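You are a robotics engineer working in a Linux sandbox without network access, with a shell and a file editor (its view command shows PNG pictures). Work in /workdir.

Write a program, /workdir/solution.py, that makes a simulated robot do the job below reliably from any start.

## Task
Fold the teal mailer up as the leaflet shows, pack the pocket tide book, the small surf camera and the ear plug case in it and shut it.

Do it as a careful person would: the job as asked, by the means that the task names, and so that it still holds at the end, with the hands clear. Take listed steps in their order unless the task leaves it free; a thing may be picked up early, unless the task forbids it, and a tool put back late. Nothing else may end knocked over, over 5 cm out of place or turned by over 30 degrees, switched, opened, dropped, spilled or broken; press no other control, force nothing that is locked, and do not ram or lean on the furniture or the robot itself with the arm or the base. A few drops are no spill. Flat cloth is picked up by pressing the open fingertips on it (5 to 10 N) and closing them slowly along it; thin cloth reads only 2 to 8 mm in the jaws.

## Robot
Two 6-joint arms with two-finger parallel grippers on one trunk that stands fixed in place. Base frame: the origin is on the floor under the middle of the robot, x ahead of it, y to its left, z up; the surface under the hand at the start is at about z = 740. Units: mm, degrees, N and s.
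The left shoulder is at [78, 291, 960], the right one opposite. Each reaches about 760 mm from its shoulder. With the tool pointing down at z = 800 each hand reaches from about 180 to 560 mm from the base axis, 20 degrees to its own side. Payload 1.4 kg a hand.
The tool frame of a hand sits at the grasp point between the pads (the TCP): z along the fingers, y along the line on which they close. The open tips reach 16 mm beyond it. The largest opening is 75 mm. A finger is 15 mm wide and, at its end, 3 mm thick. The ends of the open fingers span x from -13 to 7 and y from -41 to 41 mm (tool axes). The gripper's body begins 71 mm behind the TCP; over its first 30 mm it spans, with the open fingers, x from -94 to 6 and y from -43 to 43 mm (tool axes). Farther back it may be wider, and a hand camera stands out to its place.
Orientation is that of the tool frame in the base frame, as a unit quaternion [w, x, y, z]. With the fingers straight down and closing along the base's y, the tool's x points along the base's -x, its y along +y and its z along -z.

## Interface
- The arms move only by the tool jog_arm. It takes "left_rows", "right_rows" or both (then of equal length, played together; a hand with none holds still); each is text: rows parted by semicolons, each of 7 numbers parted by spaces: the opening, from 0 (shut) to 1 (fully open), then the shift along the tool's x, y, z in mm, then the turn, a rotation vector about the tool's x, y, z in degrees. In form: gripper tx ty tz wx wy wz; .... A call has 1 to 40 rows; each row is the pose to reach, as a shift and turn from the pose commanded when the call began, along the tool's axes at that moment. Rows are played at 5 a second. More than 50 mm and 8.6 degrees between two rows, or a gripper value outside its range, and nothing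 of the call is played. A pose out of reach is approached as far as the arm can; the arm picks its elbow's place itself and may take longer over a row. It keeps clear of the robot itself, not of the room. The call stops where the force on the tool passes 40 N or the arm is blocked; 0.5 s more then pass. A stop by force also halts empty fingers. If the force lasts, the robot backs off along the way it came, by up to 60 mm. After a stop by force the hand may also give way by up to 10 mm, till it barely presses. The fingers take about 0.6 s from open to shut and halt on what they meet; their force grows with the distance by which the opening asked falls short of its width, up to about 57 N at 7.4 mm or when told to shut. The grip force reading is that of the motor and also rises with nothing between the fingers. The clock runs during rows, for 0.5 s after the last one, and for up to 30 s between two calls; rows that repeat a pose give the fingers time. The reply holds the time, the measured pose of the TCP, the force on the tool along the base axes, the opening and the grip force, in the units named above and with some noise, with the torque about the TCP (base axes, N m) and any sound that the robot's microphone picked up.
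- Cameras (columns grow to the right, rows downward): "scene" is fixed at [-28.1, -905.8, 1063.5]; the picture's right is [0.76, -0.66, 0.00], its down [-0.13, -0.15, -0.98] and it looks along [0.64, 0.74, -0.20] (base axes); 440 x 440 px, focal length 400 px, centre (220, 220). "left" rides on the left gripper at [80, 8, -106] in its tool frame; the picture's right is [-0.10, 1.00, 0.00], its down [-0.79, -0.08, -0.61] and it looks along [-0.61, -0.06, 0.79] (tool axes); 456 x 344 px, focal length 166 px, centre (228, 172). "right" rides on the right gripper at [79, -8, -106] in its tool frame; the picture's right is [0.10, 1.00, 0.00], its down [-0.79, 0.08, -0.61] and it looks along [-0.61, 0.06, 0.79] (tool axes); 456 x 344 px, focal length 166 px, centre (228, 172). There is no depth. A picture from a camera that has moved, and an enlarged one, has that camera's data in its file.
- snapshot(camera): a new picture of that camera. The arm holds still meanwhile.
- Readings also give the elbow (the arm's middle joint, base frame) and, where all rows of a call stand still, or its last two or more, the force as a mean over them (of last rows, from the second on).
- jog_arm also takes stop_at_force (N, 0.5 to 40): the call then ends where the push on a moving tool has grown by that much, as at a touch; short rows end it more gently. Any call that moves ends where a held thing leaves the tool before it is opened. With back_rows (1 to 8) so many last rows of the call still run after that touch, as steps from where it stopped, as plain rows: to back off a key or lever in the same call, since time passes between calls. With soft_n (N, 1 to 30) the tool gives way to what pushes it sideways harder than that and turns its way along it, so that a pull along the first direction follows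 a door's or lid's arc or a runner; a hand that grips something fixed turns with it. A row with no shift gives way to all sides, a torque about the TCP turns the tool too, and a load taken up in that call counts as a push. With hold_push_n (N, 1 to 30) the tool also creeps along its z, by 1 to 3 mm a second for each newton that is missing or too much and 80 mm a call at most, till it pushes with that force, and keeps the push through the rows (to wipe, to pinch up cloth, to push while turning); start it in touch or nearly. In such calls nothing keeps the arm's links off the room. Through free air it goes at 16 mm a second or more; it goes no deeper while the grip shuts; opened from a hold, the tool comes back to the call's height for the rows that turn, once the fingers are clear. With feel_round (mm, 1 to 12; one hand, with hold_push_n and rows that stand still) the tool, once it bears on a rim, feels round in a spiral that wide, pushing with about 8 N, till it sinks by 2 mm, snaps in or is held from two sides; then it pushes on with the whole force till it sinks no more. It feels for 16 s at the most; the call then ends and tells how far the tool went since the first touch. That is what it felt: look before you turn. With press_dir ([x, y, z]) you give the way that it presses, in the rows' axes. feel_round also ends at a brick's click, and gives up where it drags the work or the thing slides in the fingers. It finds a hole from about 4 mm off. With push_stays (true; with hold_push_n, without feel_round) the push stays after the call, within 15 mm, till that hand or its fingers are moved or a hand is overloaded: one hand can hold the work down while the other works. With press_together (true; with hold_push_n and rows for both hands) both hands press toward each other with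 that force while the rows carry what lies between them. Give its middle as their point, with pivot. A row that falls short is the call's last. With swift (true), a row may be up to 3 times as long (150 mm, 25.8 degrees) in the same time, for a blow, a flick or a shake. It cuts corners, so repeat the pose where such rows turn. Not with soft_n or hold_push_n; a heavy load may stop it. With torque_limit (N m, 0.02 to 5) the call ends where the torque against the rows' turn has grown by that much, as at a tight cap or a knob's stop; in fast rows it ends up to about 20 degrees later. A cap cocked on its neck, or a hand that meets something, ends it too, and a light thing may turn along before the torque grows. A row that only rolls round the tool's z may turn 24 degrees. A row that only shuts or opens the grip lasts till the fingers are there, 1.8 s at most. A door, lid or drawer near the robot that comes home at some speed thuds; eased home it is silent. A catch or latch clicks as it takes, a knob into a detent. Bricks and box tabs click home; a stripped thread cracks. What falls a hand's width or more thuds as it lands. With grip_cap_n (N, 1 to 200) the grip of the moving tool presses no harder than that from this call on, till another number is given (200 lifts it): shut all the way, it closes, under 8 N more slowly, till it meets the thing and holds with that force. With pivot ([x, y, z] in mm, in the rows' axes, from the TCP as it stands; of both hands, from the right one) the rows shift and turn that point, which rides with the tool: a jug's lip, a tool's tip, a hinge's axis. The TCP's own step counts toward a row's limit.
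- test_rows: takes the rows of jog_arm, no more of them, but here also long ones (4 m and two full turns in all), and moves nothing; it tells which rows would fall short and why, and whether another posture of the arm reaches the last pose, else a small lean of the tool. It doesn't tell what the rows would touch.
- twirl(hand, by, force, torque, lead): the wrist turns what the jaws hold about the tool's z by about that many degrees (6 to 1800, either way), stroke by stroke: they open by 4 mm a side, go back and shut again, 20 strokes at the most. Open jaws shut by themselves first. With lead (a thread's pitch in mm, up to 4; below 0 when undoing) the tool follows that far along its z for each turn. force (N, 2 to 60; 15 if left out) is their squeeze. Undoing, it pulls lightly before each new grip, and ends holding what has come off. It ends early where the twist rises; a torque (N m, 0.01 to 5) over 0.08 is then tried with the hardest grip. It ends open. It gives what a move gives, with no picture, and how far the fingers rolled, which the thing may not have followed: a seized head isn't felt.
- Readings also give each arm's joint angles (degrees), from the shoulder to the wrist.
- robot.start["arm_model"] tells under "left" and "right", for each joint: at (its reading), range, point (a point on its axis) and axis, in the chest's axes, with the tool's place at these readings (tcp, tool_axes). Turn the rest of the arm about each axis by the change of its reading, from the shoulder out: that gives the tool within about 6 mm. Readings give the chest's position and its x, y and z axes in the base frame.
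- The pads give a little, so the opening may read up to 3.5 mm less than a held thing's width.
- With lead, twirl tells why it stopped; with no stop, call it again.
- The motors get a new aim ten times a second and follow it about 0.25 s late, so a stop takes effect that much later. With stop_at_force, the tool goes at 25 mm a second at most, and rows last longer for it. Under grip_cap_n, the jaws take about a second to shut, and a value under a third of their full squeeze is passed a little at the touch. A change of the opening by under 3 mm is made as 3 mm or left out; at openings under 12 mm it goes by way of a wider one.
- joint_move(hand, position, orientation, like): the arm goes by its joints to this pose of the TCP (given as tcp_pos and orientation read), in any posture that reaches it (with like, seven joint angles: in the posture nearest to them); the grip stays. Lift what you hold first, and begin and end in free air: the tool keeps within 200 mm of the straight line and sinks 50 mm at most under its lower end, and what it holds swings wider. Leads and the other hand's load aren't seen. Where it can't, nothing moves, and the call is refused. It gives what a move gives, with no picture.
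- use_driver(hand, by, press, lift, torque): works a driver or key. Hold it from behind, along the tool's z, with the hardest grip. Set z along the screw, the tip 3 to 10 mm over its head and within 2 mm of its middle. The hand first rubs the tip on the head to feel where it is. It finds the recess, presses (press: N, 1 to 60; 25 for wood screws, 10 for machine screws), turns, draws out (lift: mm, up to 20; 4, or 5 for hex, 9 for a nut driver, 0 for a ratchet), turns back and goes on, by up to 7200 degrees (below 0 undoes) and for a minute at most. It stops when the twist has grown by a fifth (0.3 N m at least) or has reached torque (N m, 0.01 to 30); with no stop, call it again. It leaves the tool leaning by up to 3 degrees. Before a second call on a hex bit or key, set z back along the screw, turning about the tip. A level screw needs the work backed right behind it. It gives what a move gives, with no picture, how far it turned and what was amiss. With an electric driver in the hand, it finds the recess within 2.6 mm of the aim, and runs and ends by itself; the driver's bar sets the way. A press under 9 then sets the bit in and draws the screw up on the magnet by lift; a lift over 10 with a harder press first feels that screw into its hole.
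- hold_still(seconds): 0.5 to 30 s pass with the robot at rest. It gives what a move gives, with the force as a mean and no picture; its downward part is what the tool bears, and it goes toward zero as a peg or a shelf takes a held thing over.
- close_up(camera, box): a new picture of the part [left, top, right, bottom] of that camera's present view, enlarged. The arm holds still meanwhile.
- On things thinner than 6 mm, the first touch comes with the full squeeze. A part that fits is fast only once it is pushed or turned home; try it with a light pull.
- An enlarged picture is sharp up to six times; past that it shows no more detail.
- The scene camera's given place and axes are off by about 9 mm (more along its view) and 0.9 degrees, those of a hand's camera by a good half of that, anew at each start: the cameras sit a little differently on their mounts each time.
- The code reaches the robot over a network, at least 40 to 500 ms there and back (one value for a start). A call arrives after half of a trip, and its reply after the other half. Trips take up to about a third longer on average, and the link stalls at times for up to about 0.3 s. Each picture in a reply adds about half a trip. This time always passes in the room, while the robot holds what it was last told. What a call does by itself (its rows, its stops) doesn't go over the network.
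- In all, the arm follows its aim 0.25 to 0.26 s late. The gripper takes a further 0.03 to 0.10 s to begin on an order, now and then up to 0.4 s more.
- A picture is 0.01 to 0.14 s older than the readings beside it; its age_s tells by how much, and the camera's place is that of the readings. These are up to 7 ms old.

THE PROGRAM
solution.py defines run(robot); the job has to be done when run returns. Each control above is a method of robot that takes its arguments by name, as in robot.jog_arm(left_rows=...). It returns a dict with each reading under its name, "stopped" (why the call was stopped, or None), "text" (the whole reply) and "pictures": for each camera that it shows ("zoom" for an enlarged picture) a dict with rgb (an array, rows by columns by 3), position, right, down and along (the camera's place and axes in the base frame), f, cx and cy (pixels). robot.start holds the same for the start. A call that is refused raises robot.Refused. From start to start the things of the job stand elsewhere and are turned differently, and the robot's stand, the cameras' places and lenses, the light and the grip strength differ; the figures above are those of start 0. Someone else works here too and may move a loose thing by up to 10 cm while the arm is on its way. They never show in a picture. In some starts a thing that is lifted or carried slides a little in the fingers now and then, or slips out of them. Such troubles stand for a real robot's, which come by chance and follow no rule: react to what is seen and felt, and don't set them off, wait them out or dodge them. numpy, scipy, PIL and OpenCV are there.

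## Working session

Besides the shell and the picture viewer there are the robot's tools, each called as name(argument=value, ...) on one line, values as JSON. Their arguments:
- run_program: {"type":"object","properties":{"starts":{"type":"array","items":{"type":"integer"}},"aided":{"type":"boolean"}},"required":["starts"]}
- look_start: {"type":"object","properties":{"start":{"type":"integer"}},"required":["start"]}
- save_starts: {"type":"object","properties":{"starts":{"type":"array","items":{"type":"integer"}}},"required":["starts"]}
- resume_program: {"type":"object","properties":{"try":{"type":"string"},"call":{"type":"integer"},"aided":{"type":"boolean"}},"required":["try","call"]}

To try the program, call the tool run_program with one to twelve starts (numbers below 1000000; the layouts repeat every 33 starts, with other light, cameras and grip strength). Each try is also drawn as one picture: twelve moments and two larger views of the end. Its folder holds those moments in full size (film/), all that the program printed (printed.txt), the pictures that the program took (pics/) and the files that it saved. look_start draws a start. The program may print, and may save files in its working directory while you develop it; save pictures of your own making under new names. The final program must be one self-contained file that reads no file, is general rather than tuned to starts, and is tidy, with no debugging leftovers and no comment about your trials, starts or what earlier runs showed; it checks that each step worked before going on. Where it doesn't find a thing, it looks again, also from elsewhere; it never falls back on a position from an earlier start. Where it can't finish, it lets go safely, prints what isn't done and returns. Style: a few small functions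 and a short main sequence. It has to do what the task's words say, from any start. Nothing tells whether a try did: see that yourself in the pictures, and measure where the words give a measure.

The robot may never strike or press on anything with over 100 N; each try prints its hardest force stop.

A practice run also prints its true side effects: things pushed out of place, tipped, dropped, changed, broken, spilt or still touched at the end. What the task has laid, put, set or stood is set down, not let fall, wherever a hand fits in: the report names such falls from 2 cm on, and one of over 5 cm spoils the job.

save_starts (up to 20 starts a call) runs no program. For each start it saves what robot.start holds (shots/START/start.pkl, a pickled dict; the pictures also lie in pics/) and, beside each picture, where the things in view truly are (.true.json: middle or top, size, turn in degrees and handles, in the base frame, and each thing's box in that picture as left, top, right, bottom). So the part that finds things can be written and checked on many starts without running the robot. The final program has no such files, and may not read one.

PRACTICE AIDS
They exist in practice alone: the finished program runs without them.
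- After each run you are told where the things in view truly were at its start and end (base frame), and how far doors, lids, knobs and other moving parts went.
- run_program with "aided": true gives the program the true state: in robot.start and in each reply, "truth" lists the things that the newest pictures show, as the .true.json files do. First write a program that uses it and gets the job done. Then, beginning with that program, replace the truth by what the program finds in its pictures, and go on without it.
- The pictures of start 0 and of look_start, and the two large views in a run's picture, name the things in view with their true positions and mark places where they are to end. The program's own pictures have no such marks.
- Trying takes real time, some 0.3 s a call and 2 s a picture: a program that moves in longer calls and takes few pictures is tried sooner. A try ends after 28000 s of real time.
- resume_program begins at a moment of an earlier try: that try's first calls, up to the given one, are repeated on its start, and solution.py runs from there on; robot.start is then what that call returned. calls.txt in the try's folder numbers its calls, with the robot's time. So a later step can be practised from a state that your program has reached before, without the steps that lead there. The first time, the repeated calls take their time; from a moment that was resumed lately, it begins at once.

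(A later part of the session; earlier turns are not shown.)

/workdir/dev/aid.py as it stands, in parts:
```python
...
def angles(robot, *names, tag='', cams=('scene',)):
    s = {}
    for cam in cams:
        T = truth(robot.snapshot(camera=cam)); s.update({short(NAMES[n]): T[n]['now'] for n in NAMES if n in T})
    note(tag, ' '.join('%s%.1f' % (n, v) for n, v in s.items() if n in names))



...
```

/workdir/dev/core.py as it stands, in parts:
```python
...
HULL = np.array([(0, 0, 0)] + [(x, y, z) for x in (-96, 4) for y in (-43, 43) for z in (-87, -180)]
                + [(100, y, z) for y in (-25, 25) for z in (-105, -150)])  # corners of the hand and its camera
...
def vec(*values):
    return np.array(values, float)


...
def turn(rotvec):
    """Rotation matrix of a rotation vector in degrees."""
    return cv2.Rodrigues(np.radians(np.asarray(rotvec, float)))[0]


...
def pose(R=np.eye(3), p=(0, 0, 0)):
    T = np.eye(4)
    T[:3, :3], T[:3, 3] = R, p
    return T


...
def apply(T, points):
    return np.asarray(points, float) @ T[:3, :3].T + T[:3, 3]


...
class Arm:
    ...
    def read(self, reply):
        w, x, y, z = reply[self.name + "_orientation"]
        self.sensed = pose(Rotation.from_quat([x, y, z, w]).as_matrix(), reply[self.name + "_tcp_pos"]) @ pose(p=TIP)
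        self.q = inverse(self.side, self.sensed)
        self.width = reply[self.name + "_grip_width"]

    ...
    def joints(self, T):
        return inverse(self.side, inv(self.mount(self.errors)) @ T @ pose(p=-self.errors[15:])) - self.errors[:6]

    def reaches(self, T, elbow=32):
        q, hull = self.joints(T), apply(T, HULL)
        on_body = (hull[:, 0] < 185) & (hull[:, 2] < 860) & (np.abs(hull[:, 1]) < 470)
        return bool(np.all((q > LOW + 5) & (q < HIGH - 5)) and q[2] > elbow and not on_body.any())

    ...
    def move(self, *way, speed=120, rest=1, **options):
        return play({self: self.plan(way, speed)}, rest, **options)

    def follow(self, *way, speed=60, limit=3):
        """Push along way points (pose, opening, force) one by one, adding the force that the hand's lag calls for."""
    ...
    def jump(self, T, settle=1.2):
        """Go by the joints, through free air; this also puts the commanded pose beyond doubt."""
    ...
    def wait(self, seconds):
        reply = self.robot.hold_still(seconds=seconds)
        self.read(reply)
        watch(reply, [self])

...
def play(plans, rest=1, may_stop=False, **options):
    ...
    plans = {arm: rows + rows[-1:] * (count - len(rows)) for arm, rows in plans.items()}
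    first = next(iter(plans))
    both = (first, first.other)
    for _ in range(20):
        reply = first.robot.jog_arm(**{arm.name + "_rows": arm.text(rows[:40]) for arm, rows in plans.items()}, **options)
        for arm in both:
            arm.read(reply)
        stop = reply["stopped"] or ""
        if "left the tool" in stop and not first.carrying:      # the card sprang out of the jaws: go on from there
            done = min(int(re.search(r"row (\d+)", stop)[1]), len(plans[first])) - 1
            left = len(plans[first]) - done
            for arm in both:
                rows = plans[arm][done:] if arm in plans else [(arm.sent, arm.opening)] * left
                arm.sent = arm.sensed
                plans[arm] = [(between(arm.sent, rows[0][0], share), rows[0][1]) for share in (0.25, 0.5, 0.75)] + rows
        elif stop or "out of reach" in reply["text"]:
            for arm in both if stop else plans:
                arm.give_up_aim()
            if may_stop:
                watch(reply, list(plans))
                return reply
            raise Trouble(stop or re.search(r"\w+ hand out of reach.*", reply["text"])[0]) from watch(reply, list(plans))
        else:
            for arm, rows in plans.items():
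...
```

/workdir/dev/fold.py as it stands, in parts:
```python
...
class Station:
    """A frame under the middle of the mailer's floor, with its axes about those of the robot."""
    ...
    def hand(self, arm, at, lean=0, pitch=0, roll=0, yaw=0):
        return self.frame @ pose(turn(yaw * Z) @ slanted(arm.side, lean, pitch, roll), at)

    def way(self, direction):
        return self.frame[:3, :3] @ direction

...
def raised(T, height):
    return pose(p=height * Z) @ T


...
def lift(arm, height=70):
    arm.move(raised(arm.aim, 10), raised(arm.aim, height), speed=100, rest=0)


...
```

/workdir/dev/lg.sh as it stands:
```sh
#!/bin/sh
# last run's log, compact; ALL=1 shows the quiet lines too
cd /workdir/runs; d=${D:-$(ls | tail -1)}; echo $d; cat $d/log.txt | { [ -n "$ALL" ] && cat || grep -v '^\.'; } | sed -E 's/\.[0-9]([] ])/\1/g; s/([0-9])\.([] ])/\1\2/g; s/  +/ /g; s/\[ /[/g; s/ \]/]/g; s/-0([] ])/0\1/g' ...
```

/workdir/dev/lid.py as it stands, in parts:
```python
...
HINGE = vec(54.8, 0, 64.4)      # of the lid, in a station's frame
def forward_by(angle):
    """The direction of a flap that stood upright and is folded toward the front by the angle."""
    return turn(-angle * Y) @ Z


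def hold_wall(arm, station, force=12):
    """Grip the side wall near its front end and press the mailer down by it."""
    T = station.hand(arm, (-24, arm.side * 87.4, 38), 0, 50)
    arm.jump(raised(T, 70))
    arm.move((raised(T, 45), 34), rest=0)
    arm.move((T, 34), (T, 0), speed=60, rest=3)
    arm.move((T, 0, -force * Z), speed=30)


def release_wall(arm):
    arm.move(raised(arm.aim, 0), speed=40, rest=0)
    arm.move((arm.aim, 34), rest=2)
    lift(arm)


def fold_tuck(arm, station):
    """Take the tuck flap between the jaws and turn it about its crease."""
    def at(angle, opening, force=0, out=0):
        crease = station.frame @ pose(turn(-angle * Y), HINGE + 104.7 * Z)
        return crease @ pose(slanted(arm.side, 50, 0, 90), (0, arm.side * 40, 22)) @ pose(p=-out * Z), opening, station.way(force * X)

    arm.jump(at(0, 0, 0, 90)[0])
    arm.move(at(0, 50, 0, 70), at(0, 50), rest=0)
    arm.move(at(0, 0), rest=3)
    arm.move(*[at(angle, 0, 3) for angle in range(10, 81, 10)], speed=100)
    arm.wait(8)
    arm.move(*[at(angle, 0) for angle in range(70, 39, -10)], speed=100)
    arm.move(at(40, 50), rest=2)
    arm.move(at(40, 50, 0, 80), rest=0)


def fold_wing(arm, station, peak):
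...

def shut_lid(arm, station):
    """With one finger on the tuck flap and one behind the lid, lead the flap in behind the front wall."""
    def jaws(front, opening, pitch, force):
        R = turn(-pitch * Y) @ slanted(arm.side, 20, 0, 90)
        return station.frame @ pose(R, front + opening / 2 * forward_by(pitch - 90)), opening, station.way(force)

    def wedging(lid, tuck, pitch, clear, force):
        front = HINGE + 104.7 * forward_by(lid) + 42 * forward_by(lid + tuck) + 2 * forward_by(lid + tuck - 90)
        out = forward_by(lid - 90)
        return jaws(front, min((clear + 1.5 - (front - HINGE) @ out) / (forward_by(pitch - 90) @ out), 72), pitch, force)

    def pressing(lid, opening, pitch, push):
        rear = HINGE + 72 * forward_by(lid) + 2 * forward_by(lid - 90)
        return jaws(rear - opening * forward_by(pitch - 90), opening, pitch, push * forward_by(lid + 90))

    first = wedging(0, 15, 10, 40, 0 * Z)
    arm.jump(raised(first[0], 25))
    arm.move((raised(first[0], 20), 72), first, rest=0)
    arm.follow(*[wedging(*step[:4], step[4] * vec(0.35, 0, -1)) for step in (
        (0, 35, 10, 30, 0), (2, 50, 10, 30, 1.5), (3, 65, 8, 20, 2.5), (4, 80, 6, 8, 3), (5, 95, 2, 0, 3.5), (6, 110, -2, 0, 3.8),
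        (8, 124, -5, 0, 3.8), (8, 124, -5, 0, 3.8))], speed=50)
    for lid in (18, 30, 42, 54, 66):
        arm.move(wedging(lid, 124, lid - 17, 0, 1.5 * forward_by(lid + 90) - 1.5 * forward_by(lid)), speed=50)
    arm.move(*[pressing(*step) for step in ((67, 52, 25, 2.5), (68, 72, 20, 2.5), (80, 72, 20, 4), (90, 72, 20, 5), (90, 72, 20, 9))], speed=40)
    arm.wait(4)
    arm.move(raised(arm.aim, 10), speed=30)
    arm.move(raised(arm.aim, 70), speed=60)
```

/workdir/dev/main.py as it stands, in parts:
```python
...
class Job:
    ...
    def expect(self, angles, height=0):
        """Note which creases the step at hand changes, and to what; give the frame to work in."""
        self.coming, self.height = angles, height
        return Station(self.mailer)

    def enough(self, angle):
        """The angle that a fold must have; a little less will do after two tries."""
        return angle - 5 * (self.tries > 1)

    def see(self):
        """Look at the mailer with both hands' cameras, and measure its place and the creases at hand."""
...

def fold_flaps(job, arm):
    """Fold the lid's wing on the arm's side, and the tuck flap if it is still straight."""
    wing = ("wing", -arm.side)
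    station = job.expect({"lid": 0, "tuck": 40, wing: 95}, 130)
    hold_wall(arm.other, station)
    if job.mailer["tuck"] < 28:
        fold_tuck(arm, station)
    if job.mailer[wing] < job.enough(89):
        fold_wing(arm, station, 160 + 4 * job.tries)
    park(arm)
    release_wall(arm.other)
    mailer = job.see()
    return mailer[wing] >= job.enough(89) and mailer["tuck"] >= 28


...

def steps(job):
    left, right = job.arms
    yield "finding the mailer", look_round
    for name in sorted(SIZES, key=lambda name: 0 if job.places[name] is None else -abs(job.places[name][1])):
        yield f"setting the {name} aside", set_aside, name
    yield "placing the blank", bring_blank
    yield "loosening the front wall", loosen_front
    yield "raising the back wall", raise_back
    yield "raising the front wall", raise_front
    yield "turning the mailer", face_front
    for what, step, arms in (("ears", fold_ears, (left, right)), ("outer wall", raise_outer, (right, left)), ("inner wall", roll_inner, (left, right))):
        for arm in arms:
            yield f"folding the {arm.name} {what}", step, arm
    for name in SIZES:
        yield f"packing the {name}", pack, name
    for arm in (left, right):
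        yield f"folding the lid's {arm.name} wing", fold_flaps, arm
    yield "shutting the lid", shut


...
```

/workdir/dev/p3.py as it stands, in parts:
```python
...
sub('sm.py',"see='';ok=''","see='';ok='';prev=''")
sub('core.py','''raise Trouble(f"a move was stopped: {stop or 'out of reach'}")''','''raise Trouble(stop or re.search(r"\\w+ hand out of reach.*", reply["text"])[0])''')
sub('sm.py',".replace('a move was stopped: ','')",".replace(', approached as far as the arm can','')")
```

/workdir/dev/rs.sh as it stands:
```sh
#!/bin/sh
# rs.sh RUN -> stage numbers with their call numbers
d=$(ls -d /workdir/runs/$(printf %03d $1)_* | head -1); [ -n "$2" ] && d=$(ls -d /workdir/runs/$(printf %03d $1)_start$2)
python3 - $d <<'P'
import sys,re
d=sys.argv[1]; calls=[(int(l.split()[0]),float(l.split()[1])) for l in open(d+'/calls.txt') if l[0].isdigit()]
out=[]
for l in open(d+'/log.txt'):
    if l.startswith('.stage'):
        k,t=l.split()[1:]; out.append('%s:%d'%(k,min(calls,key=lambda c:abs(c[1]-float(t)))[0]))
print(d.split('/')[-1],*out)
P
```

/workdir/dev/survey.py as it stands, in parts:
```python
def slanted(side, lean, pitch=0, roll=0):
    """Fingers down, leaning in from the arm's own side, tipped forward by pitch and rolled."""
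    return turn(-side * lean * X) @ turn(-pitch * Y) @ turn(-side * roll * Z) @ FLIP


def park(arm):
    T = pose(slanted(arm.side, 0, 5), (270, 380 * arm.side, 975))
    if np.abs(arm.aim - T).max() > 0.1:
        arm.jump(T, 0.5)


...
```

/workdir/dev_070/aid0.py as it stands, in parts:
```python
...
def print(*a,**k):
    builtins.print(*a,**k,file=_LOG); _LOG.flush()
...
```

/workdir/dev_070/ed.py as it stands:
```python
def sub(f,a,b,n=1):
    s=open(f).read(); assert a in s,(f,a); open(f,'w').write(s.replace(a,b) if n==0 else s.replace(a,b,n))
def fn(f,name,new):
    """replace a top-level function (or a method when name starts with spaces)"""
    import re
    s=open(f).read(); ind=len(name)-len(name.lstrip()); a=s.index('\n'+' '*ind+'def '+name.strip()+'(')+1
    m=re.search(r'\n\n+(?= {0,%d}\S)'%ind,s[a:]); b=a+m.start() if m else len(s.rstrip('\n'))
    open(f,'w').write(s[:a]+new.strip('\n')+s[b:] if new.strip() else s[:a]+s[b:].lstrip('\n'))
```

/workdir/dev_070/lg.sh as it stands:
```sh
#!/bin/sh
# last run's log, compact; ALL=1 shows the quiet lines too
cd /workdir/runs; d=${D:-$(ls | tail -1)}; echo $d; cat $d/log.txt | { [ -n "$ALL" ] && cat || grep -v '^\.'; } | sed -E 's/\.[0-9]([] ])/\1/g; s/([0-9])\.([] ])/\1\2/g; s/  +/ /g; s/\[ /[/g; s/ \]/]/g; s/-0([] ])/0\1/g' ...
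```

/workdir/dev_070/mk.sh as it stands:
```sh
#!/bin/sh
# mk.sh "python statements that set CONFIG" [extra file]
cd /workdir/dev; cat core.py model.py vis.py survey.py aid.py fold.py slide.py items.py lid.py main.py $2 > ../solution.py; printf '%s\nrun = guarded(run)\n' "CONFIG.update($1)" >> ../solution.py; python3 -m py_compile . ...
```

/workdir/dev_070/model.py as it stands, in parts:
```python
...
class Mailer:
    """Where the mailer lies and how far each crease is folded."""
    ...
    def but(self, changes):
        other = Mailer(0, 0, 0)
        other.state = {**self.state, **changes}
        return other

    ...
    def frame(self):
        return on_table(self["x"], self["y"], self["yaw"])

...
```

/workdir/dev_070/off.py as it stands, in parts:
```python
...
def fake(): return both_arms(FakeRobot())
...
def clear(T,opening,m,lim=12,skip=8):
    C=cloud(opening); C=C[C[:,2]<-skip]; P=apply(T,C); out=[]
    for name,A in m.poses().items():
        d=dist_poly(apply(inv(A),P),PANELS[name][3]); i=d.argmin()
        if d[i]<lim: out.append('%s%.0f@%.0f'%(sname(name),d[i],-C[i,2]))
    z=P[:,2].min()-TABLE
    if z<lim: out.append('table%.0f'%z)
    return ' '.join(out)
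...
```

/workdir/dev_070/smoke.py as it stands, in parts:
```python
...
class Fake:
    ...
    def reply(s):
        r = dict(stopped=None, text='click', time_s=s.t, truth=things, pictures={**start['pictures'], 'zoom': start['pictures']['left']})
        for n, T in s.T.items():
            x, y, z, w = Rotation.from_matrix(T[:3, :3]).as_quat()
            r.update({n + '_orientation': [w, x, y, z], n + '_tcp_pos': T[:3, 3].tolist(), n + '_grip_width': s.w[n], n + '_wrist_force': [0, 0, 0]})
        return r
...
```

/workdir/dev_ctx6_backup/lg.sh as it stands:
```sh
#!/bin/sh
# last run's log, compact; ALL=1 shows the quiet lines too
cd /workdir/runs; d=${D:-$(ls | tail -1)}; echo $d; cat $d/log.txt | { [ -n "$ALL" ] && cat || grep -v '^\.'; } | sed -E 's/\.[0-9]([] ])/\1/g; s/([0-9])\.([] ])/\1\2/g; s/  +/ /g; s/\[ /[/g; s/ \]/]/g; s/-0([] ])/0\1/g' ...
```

```bash
cd /workdir/dev
cat > t24.py <<'E'
exec(open('off.py').read())
L,R=fake()
def folded(mx,my,**k):
    m=Mailer(mx,my,-90).but({'front':90,'back':90,**{(n,s):90 for n in ('front ear','back ear','outer','top','inner') for s in (1,-1)}})
    return m.but(k)
arm=R
for mx,my,yaw in ((430,95,-90),(470,85,-90),(470,85,-96),(470,85,-84),(510,85,-90),(550,85,-90),(470,55,-90),(470,115,-90)):
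  st=Station(Mailer(mx,my,yaw))
  out=[]
  for lean in (84,88,92,96):
        ok=[]
        for a in range(0,131,5):
            T=st.frame@pose(turn(-a*Y),HINGE+104.7*Z)@pose(slanted(arm.side,lean,0,90),(0,arm.side*52,36))
            ok.append(arm.reaches(T))
        out.append(''.join('#' if o else '.' for o in ok))
  print(mx,my,yaw,*out)
st=Station(Mailer(470,85,-90))
for a in range(0,121,15):
    T=st.frame@pose(turn(-a*Y),HINGE+104.7*Z)@pose(slanted(arm.side,90,0,90),(0,arm.side*52,36))
    print(a,arm.joints(T).round(),clear(T,3,folded(470,85,tuck=a),15))
for pitch in (50,55,60,65):
  for x in (-24,-32):
    T=st.hand(L,(x,87.4,38),0,pitch)
    print(pitch,x,[L.reaches(Station(Mailer(mx,85,-90)).hand(L,(x,87.4,38),0,pitch)) for mx in (430,450,470)],[R.reaches(Station(Mailer(mx,85,-90)).hand(R,(x,-87.4,38),0,pitch)) for mx in (430,450,470)],
      [' '.join(w for w in clear(T,10,folded(470,85,tuck=90,lid=lid).but({('wing',-1):w}),30).split() if w[:2] in('tu','Lw','ta')) for lid,w in ((0,0),(8,95))])
E
python3 t24.py
```

```text
430 95 -90 ##################......... ###################........ #######################.... #####.........########.....
470 85 -90 ####################....... #######################.... #######################.... ######################.....
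470 85 -96 ###################........ ####################....... #######################.... ######################.....
470 85 -84 #####################...... ########################... ######################..... ##.............######......
510 85 -90 ########################... ########################... #######################.... ######################.....
550 85 -90 ########################... ########################... #######################.... ######################.....
470 55 -90 ###################........ #####################...... #######################.... ##.............######......
470 115 -90 ######################..... #######################.... #######################.... ######################.....
0 [ 18.  47.  94. -50.  18.  -0.] tu-1@11
15 [ 19.  44. 100. -54.  19. -15.] tu-1@11
30 [ 20.  42. 106. -58.  20. -30.] tu-1@11
45 [ 20.  41. 111. -63.  20. -45.] tu-0@11
60 [ 21.  43. 115. -68.  21. -60.] tu-0@11
75 [ 21.  45. 117. -72.  21. -75.] tu-0@11
90 [ 21.  49. 117. -76.  21. -90.] tu0@11
105 [  21.   54.  115.  -79.   21. -105.] tu-0@11
120 [  21.   58.  111.  -80.   21. -120.] tu-0@11 Rw4@80
50 -24 [True, True, True] [True, True, True] ['tu20@80 table29', 'tu5@80 Lw17@64 table29']
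50 -32 [True, True, True] [True, True, True] ['tu28@80 table29', 'tu13@80 Lw25@64 table29']
55 -24 [True, True, True] [True, True, True] ['table16', 'tu16@80 Lw25@64 table16']
55 -32 [True, True, True] [True, True, True] ['table16', 'tu24@80 table16']
60 -24 [True, True, True] [True, True, True] ['table4', 'tu27@80 table4']
60 -32 [True, True, True] [True, True, True] ['table4', 'table4']
65 -24 [True, True, True] [True, True, True] ['table-8', 'table-8']
65 -32 [True, True, True] [True, True, True] ['table-8', 'table-8']
```

```bash
cd /workdir/dev; cp lid.py /tmp/lid_old.py; python3 - <<'E'
from ed import *
sub('lid.py','T = station.hand(arm, (-24, arm.side * 87.4, 38), 0, 50)','T = station.hand(arm, (-28, arm.side * 87.4, 39), 0, 53)')
fn('lid.py','fold_tuck','''def fold_tuck(arm, station, peak):
    """Take the tuck flap from the side and turn it as far as the wrist rolls; the outer finger then bends it on."""
    def at(angle, opening=0, gap=0, force=0 * Z, out=0):
        crease = station.frame @ pose(turn(-angle * Y), HINGE + 104.7 * Z)
        behind = turn(max(angle - 106, 0) * Y)
        place = vec(0, arm.side * (52 + out), 42 + max(angle - 106, 0) / 8) - gap / 2 * behind @ X
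        return crease @ pose(behind @ slanted(arm.side, 91, 0, 90), place), opening + gap, station.way(force)

    arm.jump(at(0, out=130)[0])
    arm.move(at(0, 40, out=110), at(0, 40), rest=0)
    arm.move(at(0), rest=3)
    arm.move(*[at(angle, force=1.5 * X) for angle in np.linspace(10, 106, 9)], speed=100)
    arm.follow(*[at(angle, 0, 22, 3 * forward_by(205)) for angle in np.linspace(110, peak, 4)], limit=2)
    arm.wait(8)
    arm.move(at(125, 0, 22), at(106, 0, 22), at(90, 30), at(78, 36), at(78, 36, out=110), speed=100, rest=0)
''')
fn('lid.py','shut_lid','''def lead_tuck(arm, station, lid, tuck):
    """With one finger on the tuck flap and one behind the lid, lead the flap in behind the front wall."""
    def jaws(front, opening, pitch, force):
        R = turn(-pitch * Y) @ slanted(arm.side, 20, 0, 90)
        return station.frame @ pose(R, front + opening / 2 * forward_by(pitch - 90)), opening, station.way(force)

    def wedging(lid, tuck, pitch, clear, force):
        front = HINGE + 104.7 * forward_by(lid) + 43 * forward_by(lid + tuck) + 2 * forward_by(lid + tuck - 90)
        out = forward_by(lid - 90)
        return jaws(front, min((clear + 1.5 - (front - HINGE) @ out) / (forward_by(pitch - 90) @ out), 72), lid / 1e9 + pitch, force)

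    def pressing(lid, opening, pitch):
        rear = HINGE + 72 * forward_by(lid) + 2 * forward_by(lid - 90)
        return jaws(rear - opening * forward_by(pitch - 90), opening, pitch, 2.5 * forward_by(lid + 90))

    first = wedging(lid, tuck - 15, lid + 8, 20, 0 * Z)
    arm.jump(raised(first[0], 30))
    arm.move((raised(first[0], 25), first[1]), first, rest=0)
    lid *= 0.7
    arm.move(*[wedging(lid, angle, lid + pitch, clear, force * forward_by(lid + 195)) for angle, pitch, clear, force in (
        (85, 4, 12, 1), (98, 0, 6, 2), (110, -4, 2, 2.5), (122, -8, 0, 3))], speed=50)
    angles(arm.robot, 'li', 'tu')
    for angle in np.linspace(lid + 10, 66, 5):
        arm.move(wedging(angle, 122, angle - 17, 0, 1.5 * forward_by(angle + 90) - 2.5 * forward_by(angle)), speed=50)
    arm.move(pressing(67, 52, 25), pressing(68, 72, 20), pressing(77, 72, 20), speed=40, rest=3)
    lift(arm)


def press_lid(arm, station):
    T = station.hand(arm, (-25, 0, 66), 30, 15)
    arm.jump(raised(T, 75))
    arm.move((raised(T, 45), 0), rest=0)
    arm.move((T, 0, -3 * Z), (T, 0, -9 * Z), speed=20)
    arm.wait(4)
    lift(arm)
''')
sub('lid.py','lid / 1e9 + ','')
fn('main.py','fold_flaps','''def bend_tuck(job):
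    station = job.expect({"lid": 0, "tuck": 78}, 130)
    if job.mailer["tuck"] < job.enough(68):
        hold_wall(job.arms[0], station)
        fold_tuck(job.arms[1], station, 138 + 4 * job.tries)
        park(job.arms[1])
        release_wall(job.arms[0])
    return job.see()["tuck"] >= job.enough(68)


def bend_wing(job, arm):
    wing = ("wing", -arm.side)
    station = job.expect({"lid": 0, "tuck": job.mailer["tuck"], wing: 95}, 130)
    if job.mailer[wing] < job.enough(89):
        hold_wall(arm.other, station)
        fold_wing(arm, station, 160 + 4 * job.tries)
        park(arm)
        release_wall(arm.other)
    return job.see()[wing] >= job.enough(89)
''')
fn('main.py','shut','''def tuck_in(job):
    station = job.expect({"lid": 75, "tuck": 98}, 40)
    if job.mailer["lid"] < 62:
        lead_tuck(job.arms[0], station, job.mailer["lid"], job.mailer["tuck"])
    return job.see()["lid"] >= 62


def shut(job):
    press_lid(job.arms[0], job.expect({"lid": 90}))
    job.mailer = job.mailer.but({"tuck": 90})
    return job.see()["lid"] > 85
''')
sub('main.py','''    for arm in (left, right):
        yield f"folding the lid's {arm.name} wing", fold_flaps, arm
''','''    yield "folding the tuck flap", bend_tuck
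    for arm in (right, left):
        yield f"folding the lid's {arm.name} wing", bend_wing, arm
    yield "tucking the flap in", tuck_in
''')
E
./rs.sh 85 1; ./rs.sh 85 2; ./rs.sh 85 3; ./rs.sh 85 4; ./mk.sh 'resume=("085_start1",18)'
```

```text
085_start1 1:102 2:118 3:134 4:150 5:227 6:256 7:289 8:318 9:336 10:381 11:424 12:452 13:482 14:516 15:550 16:574 17:598 18:624 19:668 20:701
085_start2 1:102 2:118 3:134 4:150 5:205 6:234 7:267 8:296 9:314 10:359 11:402 12:430 13:460 14:494 15:543 16:567 17:591 18:617 19:661 20:727
085_start3 1:102 2:118 3:134 4:176 5:231 6:260 7:293 8:322 9:340 10:454 11:613 12:641 13:671 14:706 15:756 16:780 17:804 18:830 19:874 20:907
085_start4 1:102 2:118 3:134 4:150 5:293 6:322 7:355 8:413 9:431 10:538 11:581 12:609 13:639 14:674 15:709 16:733 17:757 18:783 19:827 20:860
```

resume_program(try="085_start1", call=624, aided=true)

```text
start 1: the program ran to its end; ended at 1335 s after 162 calls; force stops 0; side effects: none; picture: runs/087_start1/film.png
truly, at the start (base frame, mm): teal mailer middle [453.0, 200.0, 741.0], turned -178.0 degrees; pocket tide book middle [563.0, 454.0, 748.0], turned 177.0 degrees; teal mailer inside top [453.0, 196.0, 743.0], turned -178.0 degrees; small surf camera middle [338.0, -148.0, 752.0], turned -45.0 degrees; ear plug case middle [305.0, 400.0, 749.0], turned 51.0 degrees; teal mailer right lid wing middle [357.0, 27.0, 741.0], turned to 0.0 degrees (shut 90.0, open 0.0); teal mailer right back ear middle [345.0, 112.0, 741.0], turned to 0.0 degrees (shut 90.0, open 0.0); teal mailer right front ear middle [339.0, 280.0, 741.0], turned to -0.0 degrees (shut 90.0, open 0.0); teal mailer lid middle [459.0, 31.0, 741.0], turned to -0.0 degrees (shut 90.0, open 0.0); teal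 mailer right inner wall middle [262.0, 193.0, 741.0], turned to 0.0 degrees (shut 90.0, open 0.0); teal mailer tuck flap middle [462.0, -49.0, 741.0], turned to -0.0 degrees (shut 90.0, open 0.0); teal mailer right wall top middle [296.0, 195.0, 741.0], turned to 0.0 degrees (shut 90.0, open 0.0); teal mailer front wall middle [450.0, 286.0, 741.0], turned to 0.0 degrees (shut 90.0, open 0.0); teal mailer right outer wall middle [331.0, 196.0, 741.0], turned to -0.0 degrees (shut 90.0, open 0.0); teal mailer back wall middle [456.0, 115.0, 741.0], turned to -0.0 degrees (shut 90.0, open 0.0); teal mailer left front ear middle [561.0, 289.0, 741.0], turned to -0.0 degrees (shut 90.0, open 0.0)
truly, at the end (base frame, mm): teal mailer middle [451.0, 88.0, 741.0], turned -88.0 degrees; pocket tide book middle [460.0, 49.0, 751.0], turned -178.0 degrees; teal mailer inside top [455.0, 89.0, 743.0], turned -88.0 degrees; ear plug case middle [474.0, 117.0, 752.0], turned -3.0 degrees; teal mailer left wall top middle [448.0, 176.0, 805.0], turned to 88.1 degrees (shut 90.0, open 0.0); teal mailer left front ear middle [418.0, 175.0, 772.0], turned to 89.5 degrees (shut 90.0, open 0.0); teal mailer left outer wall middle [448.0, 179.0, 773.0], turned to 89.6 degrees (shut 90.0, open 0.0); teal mailer left inner wall middle [448.0, 172.0, 774.0], turned to 91.2 degrees (shut 90.0, open 0.0); teal mailer left lid wing middle [450.0, 165.0, 779.0], turned to 97.9 degrees (shut 90.0, open 0.0); teal mailer left back ear middle [478.0, 177.0, 771.0], turned to 89.5 degrees (shut 90.0, open 0.0); teal mailer front wall middle [396.0, 87.0, 773.0], turned to 89.2 degrees (shut 90.0, open 0.0); teal mailer tuck flap middle [399.0, 87.0, 772.0], turned to 88.3 degrees (shut 90.0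, open 0.0); teal mailer lid middle [451.0, 88.0, 802.0], turned to 91.3 degrees (shut 90.0, open 0.0); teal mailer back wall middle [504.0, 90.0, 773.0], turned to 91.2 degrees (shut 90.0, open 0.0); teal mailer right wall top middle [454.0, 1.0, 805.0], turned to 89.4 degrees (shut 90.0, open 0.0); teal mailer right lid wing middle [454.0, 11.0, 779.0], turned to 96.0 degrees (shut 90.0, open 0.0)
truly, parts that move: teal mailer right lid wing turns from 90 (shut) to 0 (open) degrees: 0 at the start, 0 to 161.8 on the way, 96 at the end; teal mailer right back ear turns from 90 (shut) to 0 (open) degrees: 0 at the start, -34 to 154.8 on the way, 89.5 at the end; teal mailer right front ear turns from 90 (shut) to 0 (open) degrees: -0 at the start, -11.8 to 150.6 on the way, 89.5 at the end; teal mailer lid turns from 90 (shut) to 0 (open) degrees: -0 at the start, -5.5 to 91.3 on the way, 91.3 at the end; teal mailer right inner wall turns from 90 (shut) to 0 (open) degrees: 0 at the start, 0 to 109 on the way, 89.9 at the end; teal mailer tuck flap turns from 90 (shut) to 0 (open) degrees: -0 at the start, -0.9 to 139.1 on the way, 88.3 at the end; teal mailer right wall top turns from 90 (shut) to 0 (open) degrees: 0 at the start, 0 to 98.6 on the way, 89.4 at the end; teal mailer front wall turns from 90 (shut) to 0 (open) degrees: 0 at the start, 0 to 142.1 on the way, 89.2 at the end
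```

```bash
cd /workdir/dev; ALL=1 W=150 ./lg.sh 300 | grep -v "^.t[0-9]* [lr]\[.*\] w[0-9]*$" | head -90
```

```text
087_start1
.stage 18 1062.9
.t1070 l[427 175 784] e[6 -2 5] F[0 0 4] w9(9 g56)
.t1072 l[422 173 779] e[1 -3 0] F[1 -1 13] w9(9 g56)
.t1075 r[496 -94 955] e[0 0 4] F[-1 -1 1] w67 H[2 0 14]
.t1076 r[499 36 949] e[0 0 -1] F[-4 -1 1] w40 H[0 -1 14]
.t1078 r[500 36 949] e[0 0 -1] F[-2 0 0] w2 H[2 -1 14] tu-1
.t1084 r[461 35 898] e[1 -1 1] F[-3 -1 3] w2 H[1 -1 14] li2 tu104
.t1086 r[465 35 885] e[1 -1 1] F[-4 -1 3] w22 H[2 -2 13] tu108
.t1087 r[466 35 880] e[1 -1 3] F[-2 -1 6] w22 H[2 -2 14] tu116
.t1088 r[469 36 873] e[0 0 3] F[-4 -2 6] w22 H[1 -1 13] tu127
.t1089 r[473 36 866] e[0 0 2] F[-3 -2 4] w22 H[1 -2 13] tu139
.t1097 r[473 36 866] e[0 0 1] F[-2 -1 6] w22 H[0 0 13]
.t1101 r[455 -72 918] e[0 0 0] F[2 0 -1] w36 H[0 0 14] li-0
.t1104 r[270 -378 970] e[0 1 -5] F[0 0 -2] w36 H[1 0 15] tu83
.t1105 l[427 175 785] e[6 -1 6] F[0 -1 3] w9(9 g56)
.t1107 l[427 175 785] e[0 0 0] F[0 1 1] w34 |left hand out of reach, approached as far as the arm can: row 1 (row 1: the arm can't take that pose from
TROUBLE bend_tuck left hand out of reach, approached as far as the arm can: row 1 (row 1: the arm can't take that pose from this posture; short by 0 m
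AGAIN folding the tuck flap
.t1110 l[416 174 786] e[-2 0 -4] F[5 -1 -2] w48 M(447 83 -89 t0)
 see (438 95 -86) err(-1 -2 -0) li-0/0 tu83/81
 see (438 95 -86) err(0 -2 -0) li-0/0 tu83/81
OK folding the tuck flap t1153
.stage 19 1152.8
.t1162 l[409 176 784] e[5 -2 5] F[0 0 4] w9(9 g56) M(445 83 -88 t0)
.t1163 l[404 175 778] e[0 -3 0] F[1 -1 14] w9(9 g56)
.t1167 r[525 -84 890] e[-2 0 1] F[-4 0 1] w36 H[0 -1 14]
.t1169 r[505 -21 837] e[-2 0 -8] F[7 1 -3] w0 H[1 -1 14]
.t1170 r[489 -23 842] e[-4 0 -4] F[6 -2 -2] w0 H[0 0 14] Rw13
.t1171 r[481 -19 847] e[2 0 1] F[6 -2 -2] w0 H[-1 1 14] Rw19
.t1172 r[471 -13 847] e[3 0 1] F[5 -1 -1] w0 H[0 -1 15] Rw35
.t1173 r[462 -2 845] e[2 -1 0] F[5 -2 -2] w0 H[0 0 14] Rw64
.t1174 r[451 16 845] e[-6 2 0] F[2 -1 -1] w0 H[0 0 14] Rw98
.t1176 r[460 29 847] e[0 1 1] F[2 0 -2] w0 H[0 -1 14] Rw119
.t1178 r[470 40 846] e[2 -1 0] F[1 -1 -2] w0 H[0 -1 13] li-3 Rw139
.t1179 r[484 50 849] e[4 -1 3] F[-4 -2 1] w0 H[1 0 14] li-6 Rw162
.t1187 r[484 51 849] e[4 -1 3] F[-3 -2 2] w0 H[0 -1 14]
.t1191 r[464 -60 872] e[1 0 -1] F[1 0 -2] w0 H[0 0 14] Rw96
.t1194 r[274 -379 974] e[4 0 0] F[2 0 1] w0 H[-1 0 15] li-1
.t1195 l[409 177 784] e[5 -1 5] F[-1 0 5] w9(8 g56)
 see (437 94 -86) err(0 -1 -0) li-1/-2 tu83/81 Rw96/96
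OK folding the lid's right wing t1210
.stage 20 1210.0
.t1221 r[418 7 786] e[3 3 7] F[-1 -1 5] w9(9 g56) M(444 88 -88 t0)
.t1222 r[415 6 782] e[1 2 3] F[-1 -2 16] w9(9 g56)
.t1226 l[504 282 886] e[0 2 -2] F[-7 -2 -1] w34 H[-1 -1 17]
.t1228 l[491 215 844] e[-1 0 -1] F[6 2 -2] w0 H[0 -1 16]
.t1229 l[474 213 845] e[-3 -2 0] F[10 3 -2] w0 H[-1 0 16] Lw12
.t1230 l[467 210 849] e[3 -1 3] F[6 2 0] w0 H[-1 -2 16] Lw15
.t1231 l[459 204 849] e[6 2 3] F[5 3 -1] w0 H[-1 -2 17] Lw33
.t1232 l[444 187 843] e[-2 -1 -2] F[2 4 -2] w0 H[-2 -2 17] Lw82
.t1233 l[443 174 843] e[-3 0 -2] F[2 3 -1] w0 H[-2 -2 16] Lw102
.t1235 l[451 160 845] e[0 0 0] F[2 2 -1] w0 H[-2 -1 18] Lw122
.t1236 l[463 148 848] e[2 1 2] F[2 1 -4] w0 H[-1 -2 17] li-3 Lw142
.t1238 l[475 141 845] e[1 1 0] F[-2 2 3] w0 H[-1 0 16] Lw165
.t1246 l[475 140 845] e[2 1 0] F[-2 1 1] w0 H[-1 -1 17]
.t1250 l[443 247 872] e[0 0 -1] F[-6 -4 0] w0 H[-1 -1 17] Lw98
.t1252 l[272 378 973] e[2 -1 -1] F[4 0 1] w0 H[-1 -1 17] li-1
.t1254 r[418 7 786] e[4 3 7] F[0 1 3] w9(9 g56)
 see (437 99 -86) err(0 -3 -1) li-1/-2 tu83/81 Lw98/98
OK folding the lid's left wing t1271
.stage 21 1271.2
.t1282 l[471 98 892] e[-4 0 6] F[-6 2 5] w39 li4 tu116
 li3 tu115.6
.t1283 l[454 95 885] e[-7 -2 7] F[5 -2 5] w39 ba91 li12
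.t1284 l[436 95 873] e[-8 -1 4] F[3 -2 5] w39 li27
.t1286 l[421 95 856] e[-8 0 1] F[0 -1 4] w39 li42
.t1288 l[415 94 837] e[-3 -1 -1] F[1 -2 1] w39 M(451 88 -88 t0) li58
.t1290 l[413 95 819] e[0 0 0] F[0 -2 3] w39 M(456 89 -88 t0) li69
.t1294 l[390 93 809] e[2 -1 -1] F[2 0 3] w72 M(451 88 -88 t0) li79 tu99
.t1295 l[388 96 881] e[0 1 0] F[1 -1 -2] w72 li61 tu106
 see (443 100 -86) err(2 -2 -0) li61/64 tu106/107
OK tucking the flap in t1307
.stage 22 1306.6
.t1317 l[416 96 804] e[-3 0 -1] F[0 0 11] w0 li91 tu88
 see (443 100 -86) err(-1 -2 -1) li91/101
OK shutting the lid t1335
```

```bash
cd /workdir/dev; grep -h "out of reach" ../runs/087*/log.txt | cut -c1-500; grep -h "out of reach" ../runs/08[0-6]*/log.txt ../runs/07*/log.txt | grep -v TROUBLE | cut -c1-330 | head; python3 - <<'E'
exec(open('off.py').read())
L,R=fake()
for mx in (430,450,470):
  st=Station(Mailer(mx,95,-90))
  for p in (45,50,53):
    print(mx,p,L.joints(st.hand(L,(-28,87.4,39),0,p)).round(),R.joints(st.hand(R,(-28,-87.4,39),0,p)).round(), apply(st.hand(L,(-28,87.4,39),0,p),HULL)[:,0].min().round())
E
```

```text
.t1107 l[427.8 175.7 785.9] e[0. 0. 0.] F[0. 1. 1.] w34 |left hand out of reach, approached as far as the arm can: row 1 (row 1: the arm can't take that pose from this posture; short by 0.0 mm and 3.0 degrees)
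TROUBLE bend_tuck left hand out of reach, approached as far as the arm can: row 1 (row 1: the arm can't take that pose from this posture; short by 0.0 mm and 3.0 degrees)
.t1276 l[385.4  -6.3 817. ] e[0. 0. 0.] F[-1.  1. -0.] w60 M(443 -115 -31 t89) fr85 Lo43 |left hand out of reach, approached as far as the arm can: row 9 (row 9: the arm would meet the other arm; short by 3.0 mm and 2.0 degrees) |stopped in row 10 (left hand): the arm was blocked (arm near the other arm); the commanded pose is n
.t1277 l[389.2  -2.2 815.1] e[0. 0. 0.] F[-1.  1. -1.] w74 |left hand out of reach, approached as far as the arm can: row 1 (row 1: the arm would meet the other arm; short by 4.0 mm and 1.0 degrees) |the right forearm leant on something, up to 7 N
.t298 r[414.7 -24.  750.9] e[0. 0. 0.] F[ 5. -4. -2.] w31 M(405 80 0 t0) fr2 |right hand out of reach, approached as far as the arm can: row 6 (row 6: the arm would meet the other arm; short by 4.0 mm and 4.0 degrees)
.t338 r[394.7  31.6 813.4] e[0. 0. 0.] F[-0. -1. -2.] w30 |right hand out of reach, approached as far as the arm can: row 7 (row 7: the arm would meet the other arm; short by 11.0 mm and 0.0 degrees)
.t376 r[415.2  70.8 774.3] e[0. 0. 0.] F[4. 3. 0.] w30 M(388 127 16 t0) |right hand out of reach, approached as far as the arm can: row 6 (row 6: the arm would meet the other arm; short by 6.0 mm and 5.0 degrees)
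.t379 r[408.8  67.6 768.5] e[0. 0. 0.] F[3. 3. 0.] w44 |right hand out of reach, approached as far as the arm can: row 1 (row 1: the arm would meet the other arm; short by 13.0 mm and 1.0 degrees)
withdraw a move was stopped: out of reach
.t380 l[327.6 125.6 747.6] e[0. 0. 0.] F[-2.  2. 18.] w0 |left hand out of reach, approached as far as the arm can: row 1 (row 1: the arm would meet the other arm; short by 5.0 mm and 1.0 degrees)
withdraw a move was stopped: out of reach
.t410 r[419.2  73.3 762.2] e[0. 0. 0.] F[ 6.  5. -2.] w30 M(392 142 31 t0) Lo-0 |right hand out of reach, approached as far as the arm can: row 7 (row 7: the arm would meet the other arm; short by 7.0 mm and 7.0 degrees)
430 45 [ 26.  17. 147. -25. 108.  19.] [ 51.  35. 112.   1. 124.  42.] 225.0
430 50 [ 27.  18. 151. -36. 110.  18.] [ 53.  35. 116.  -7. 128.  40.] 223.0
430 53 [ 28.  19. 154. -43. 112.  18.] [ 54.  35. 118. -11. 130.  40.] 222.0
450 45 [ 24.  19. 143. -24. 107.  17.] [ 49.  37. 109.   1. 122.  39.] 245.0
450 50 [ 25.  20. 147. -35. 109.  17.] [ 51.  37. 113.  -7. 126.  38.] 243.0
450 53 [ 26.  22. 150. -41. 110.  16.] [ 52.  37. 115. -12. 129.  37.] 242.0
470 45 [ 22.  22. 138. -23. 106.  16.] [ 47.  39. 105.   2. 121.  37.] 265.0
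470 50 [ 23.  23. 143. -33. 108.  16.] [ 49.  39. 110.  -7. 125.  36.] 263.0
470 53 [ 24.  24. 145. -39. 109.  15.] [ 49.  39. 112. -12. 127.  35.] 262.0
```

```bash
cd /workdir/dev; python3 - <<'E'
from ed import *
import re
s=open('lid.py').read()
s=s[:s.index('def lead_tuck')]+'''def shut_lid(arm, station, lid, tuck):
    """With one finger on the tuck flap and one behind the lid, lead the flap in behind the front wall; press the lid home."""
    def jaws(front, opening, pitch, force):
        R = turn(-pitch * Y) @ slanted(arm.side, 20, 0, 90)
        return station.frame @ pose(R, front + opening / 2 * forward_by(pitch - 90)), opening, station.way(force)

    def wedging(lid, tuck, pitch, clear, force):
        front = HINGE + 104.7 * forward_by(lid) + 43 * forward_by(lid + tuck) + 2 * forward_by(lid + tuck - 90)
        out = forward_by(lid - 90)
        return jaws(front, min((clear + 1.5 - (front - HINGE) @ out) / (forward_by(pitch - 90) @ out), 72), pitch, force)

    def pressing(lid, opening, pitch, push):
        rear = HINGE + 72 * forward_by(lid) + 2 * forward_by(lid - 90)
        return jaws(rear - opening * forward_by(pitch - 90), opening, pitch, push * forward_by(lid + 90))

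    first, opening, _ = wedging(lid, tuck - 15, lid + 8, 20, 0 * Z) if lid < 60 else pressing(55, 72, 20, 0)
    arm.jump(raised(first, 30))
    arm.move((raised(first, 25), opening), first, rest=0)
    if lid < 60:
        lid *= 0.7
        arm.move(*[wedging(lid, angle, lid + pitch, clear, force * forward_by(lid + 195)) for angle, pitch, clear, force in (
            (85, 4, 12, 1), (98, 0, 6, 2), (110, -4, 2, 2.5), (121, -8, 0, 3))], speed=50)
        for angle in np.linspace(lid + 10, 66, 5):
            arm.move(wedging(angle, 120, angle - 17, 0, 1.5 * forward_by(angle + 90) - 1.8 * forward_by(angle)), speed=50)
            angles(arm.robot, 'li', 'tu', cams=('scene', 'right'))
        arm.move(pressing(67, 52, 25, 2.5), speed=40, rest=0)
    arm.move(*[pressing(angle, 72, 20, push) for angle, push in ((68, 2.5), (80, 4), (90, 5), (90, 9))], speed=40)
    arm.wait(4)
    lift(arm)
'''
open('lid.py','w').write(s)
s=open('main.py').read()
a=s.index('def tuck_in'); b=s.index('def steps')
s=s[:a]+'''def shut(job):
    shut_lid(job.arms[0], job.expect({"lid": 90, "tuck": 90}), job.mailer["lid"], job.mailer["tuck"])
    return job.see()["lid"] > 85


'''+s[b:]
s=s.replace('    yield "tucking the flap in", tuck_in\n','')
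open('main.py','w').write(s)
sub('core.py','''        if "left the tool" in stop and''','''        short = max(map(float, sum(re.findall(r"short by ([\\d.]+) mm and ([\\d.]+)", reply["text"]), ("0",))))
        if "left the tool" in stop and''')
sub('core.py','''elif stop or "out of reach" in reply["text"]:''','''elif stop or short > 5:''')
sub('core.py','''stop or re.search(r"\\w+ hand out of reach.*", reply["text"])[0])''','''stop or "a hand fell short of its way")''')
E
grep -h -o "hand out of reach.*" ../runs/*/log.txt | grep -v "short by" | cut -c1-200 | sort | uniq -c | sort -rn | head -5;  ./mk.sh 'resume=("085_start3",18)'
```

```text
(no output)
```

resume_program(try="085_start3", call=830, aided=true)

```text
start 3: the program ran to its end; ended at 1956 s after 132 calls; force stops 0; side effects: none; picture: runs/088_start3/film.png
truly, at the start (base frame, mm): teal mailer middle [395.0, 125.0, 741.0], turned -108.0 degrees; pocket tide book middle [588.0, 416.0, 748.0], turned 66.0 degrees; teal mailer inside top [399.0, 124.0, 743.0], turned -108.0 degrees; small surf camera middle [556.0, -96.0, 752.0], turned 126.0 degrees; ear plug case middle [589.0, 275.0, 749.0], turned -17.0 degrees; teal mailer right front ear middle [281.0, 45.0, 741.0], turned to -0.0 degrees (shut 90.0, open 0.0); teal mailer right wall top middle [347.0, -25.0, 741.0], turned to 0.0 degrees (shut 90.0, open 0.0); teal mailer right inner wall middle [337.0, -57.0, 741.0], turned to 0.0 degrees (shut 90.0, open 0.0); teal mailer right outer wall middle [358.0, 9.0, 741.0], turned to -0.0 degrees (shut 90.0, open 0.0); teal mailer left front ear middle [348.0, 257.0, 741.0], turned to -0.0 degrees (shut 90.0, open 0.0); teal mailer right back ear middle [441.0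, -6.0, 741.0], turned to 0.0 degrees (shut 90.0, open 0.0); teal mailer front wall middle [314.0, 151.0, 741.0], turned to 0.0 degrees (shut 90.0, open 0.0); teal mailer left outer wall middle [432.0, 242.0, 741.0], turned to -0.0 degrees (shut 90.0, open 0.0); teal mailer left wall top middle [442.0, 275.0, 741.0], turned to 0.0 degrees (shut 90.0, open 0.0); teal mailer left inner wall middle [453.0, 308.0, 741.0], turned to 0.0 degrees (shut 90.0, open 0.0); teal mailer back wall middle [477.0, 99.0, 741.0], turned to -0.0 degrees (shut 90.0, open 0.0)
truly, at the end (base frame, mm): teal mailer middle [460.0, 88.0, 741.0], turned -90.0 degrees; pocket tide book middle [465.0, 42.0, 751.0], turned 4.0 degrees; teal mailer inside top [464.0, 88.0, 743.0], turned -90.0 degrees; small surf camera middle [434.0, 110.0, 755.0], turned 90.0 degrees; ear plug case middle [481.0, 113.0, 752.0], turned -46.0 degrees; teal mailer left wall top middle [460.0, 175.0, 805.0], turned to 88.4 degrees (shut 90.0, open 0.0); teal mailer left front ear middle [429.0, 175.0, 772.0], turned to 89.5 degrees (shut 90.0, open 0.0); teal mailer left lid wing middle [456.0, 164.0, 807.0], turned to 97.3 degrees (shut 90.0, open 0.0); teal mailer left outer wall middle [460.0, 179.0, 773.0], turned to 89.6 degrees (shut 90.0, open 0.0); teal mailer left inner wall middle [460.0, 171.0, 774.0], turned to 90.9 degrees (shut 90.0, open 0.0); teal mailer tuck flap middle [414.0, 88.0, 823.0], turned to 104.3 degrees (shut 90.0, open 0.0); teal mailer left back ear middle [490.0, 175.0, 772.0], turned to 89.5 degrees (shut 90.0, open 0.0); teal mailer front wall middle [405.0, 88.0, 773.0], turned to 89.4 degrees (shut 90.0, open 0.0); teal mailer lid middle [466.0, 88.0, 827.0], turned to 64.1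 degrees (shut 90.0, open 0.0); teal mailer back wall middle [514.0, 87.0, 773.0], turned to 90.0 degrees (shut 90.0, open 0.0)
truly, parts that move: teal mailer right front ear turns from 90 (shut) to 0 (open) degrees: -0 at the start, -16.9 to 157.2 on the way, 89.5 at the end; teal mailer right wall top turns from 90 (shut) to 0 (open) degrees: 0 at the start, -0.1 to 99.3 on the way, 89.7 at the end; teal mailer right inner wall turns from 90 (shut) to 0 (open) degrees: 0 at the start, -0.1 to 110.9 on the way, 89.7 at the end; teal mailer right outer wall turns from 90 (shut) to 0 (open) degrees: -0 at the start, -0 to 90.5 on the way, 89.6 at the end; teal mailer left front ear turns from 90 (shut) to 0 (open) degrees: -0 at the start, -16.9 to 156 on the way, 89.5 at the end; teal mailer right back ear turns from 90 (shut) to 0 (open) degrees: 0 at the start, -45.6 to 157.7 on the way, 89.5 at the end; teal mailer front wall turns from 90 (shut) to 0 (open) degrees: 0 at the start, 0 to 144 on the way, 89.4 at the end; teal mailer left outer wall turns from 90 (shut) to 0 (open) degrees: -0 at the start, -0 to 90.5 on the way, 89.6 at the end
```

```bash
cd /workdir/dev; ALL=1 W=150 ./lg.sh 300 | grep -E "see|OK|TROU|AGAIN|tu[0-9]|li[0-9][0-9]|M\(" | head -50
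```

```text
.t1705 l[442 170 785] e[7 -3 6] F[0 1 2] w9(8 g55) M(454 87 -90 t0)
.t1721 r[474 31 900] e[0 -1 3] F[-3 -3 4] w2 H[1 0 15] li4 tu102
.t1723 r[481 31 888] e[3 -2 4] F[-2 0 4] w22 H[1 0 14] li2 tu108
.t1724 r[482 31 880] e[1 -1 3] F[-3 -2 5] w22 H[1 0 14] li4 tu119
.t1725 r[485 32 874] e[1 -1 3] F[-3 -2 5] w22 H[1 0 15] tu130
.t1727 r[489 32 866] e[1 0 1] F[-4 -1 5] w22 H[1 0 15] tu142
.t1743 r[269 -378 969] e[0 2 -5] F[0 0 -2] w36 H[1 0 16] tu85
 see (462 82 -91) err(-2 -1 -0) li-0/1 tu85/82
OK folding the tuck flap t1763
.t1774 l[440 165 786] e[7 -2 7] F[0 1 4] w9(8 g55) M(453 83 -90 t0)
 see (461 78 -90) err(-1 -1 -1) li-1/0 tu85/83 Rw97/95
OK folding the lid's right wing t1830
.t1842 r[435 -5 787] e[4 4 8] F[0 0 6] w9(8 g55) M(452 89 -89 t0)
.t1861 l[490 129 849] e[2 0 3] F[2 2 -2] w0 H[-1 0 17] M(454 88 -90 t1) li-3 Lw142
 see (462 81 -92) err(0 0 -0) li-1/0 tu84/83 Lw98/96
OK folding the lid's left wing t1901
.t1913 l[497 78 898] e[0 0 12] F[2 -1 7] w40 li4 tu116
.t1914 l[483 77 890] e[-1 -2 11] F[-1 0 5] w40 ba91 li11
 li11 tu115.7
.t1917 l[462 78 875] e[-5 -1 6] F[0 0 5] w40 li27
 li27 tu115.7
.t1920 l[448 79 860] e[-5 -1 4] F[0 -1 4] w40 fr90 li41
 li40 tu115.7
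.t1923 l[441 78 840] e[-1 -2 1] F[2 -2 2] w40 M(460 87 -91 t0) li56
 li56 tu115.7
.t1927 l[439 79 823] e[2 -1 3] F[0 0 2] w40 M(464 87 -91 t0) li68
 li68 tu115.7
.t1930 l[429 80 821] e[1 0 -1] F[-2 2 2] w52 li72 tu103
.t1933 l[418 81 806] e[7 -1 12] F[-6 3 18] w72 M(459 88 -90 t0) li82 tu96
.t1940 l[411 84 865] e[1 1 0] F[2 -2 -2] w72 li64 tu104
 see (468 82 -91) err(1 0 -0) li64/104 tu104/126
OK shutting the lid t1955
```

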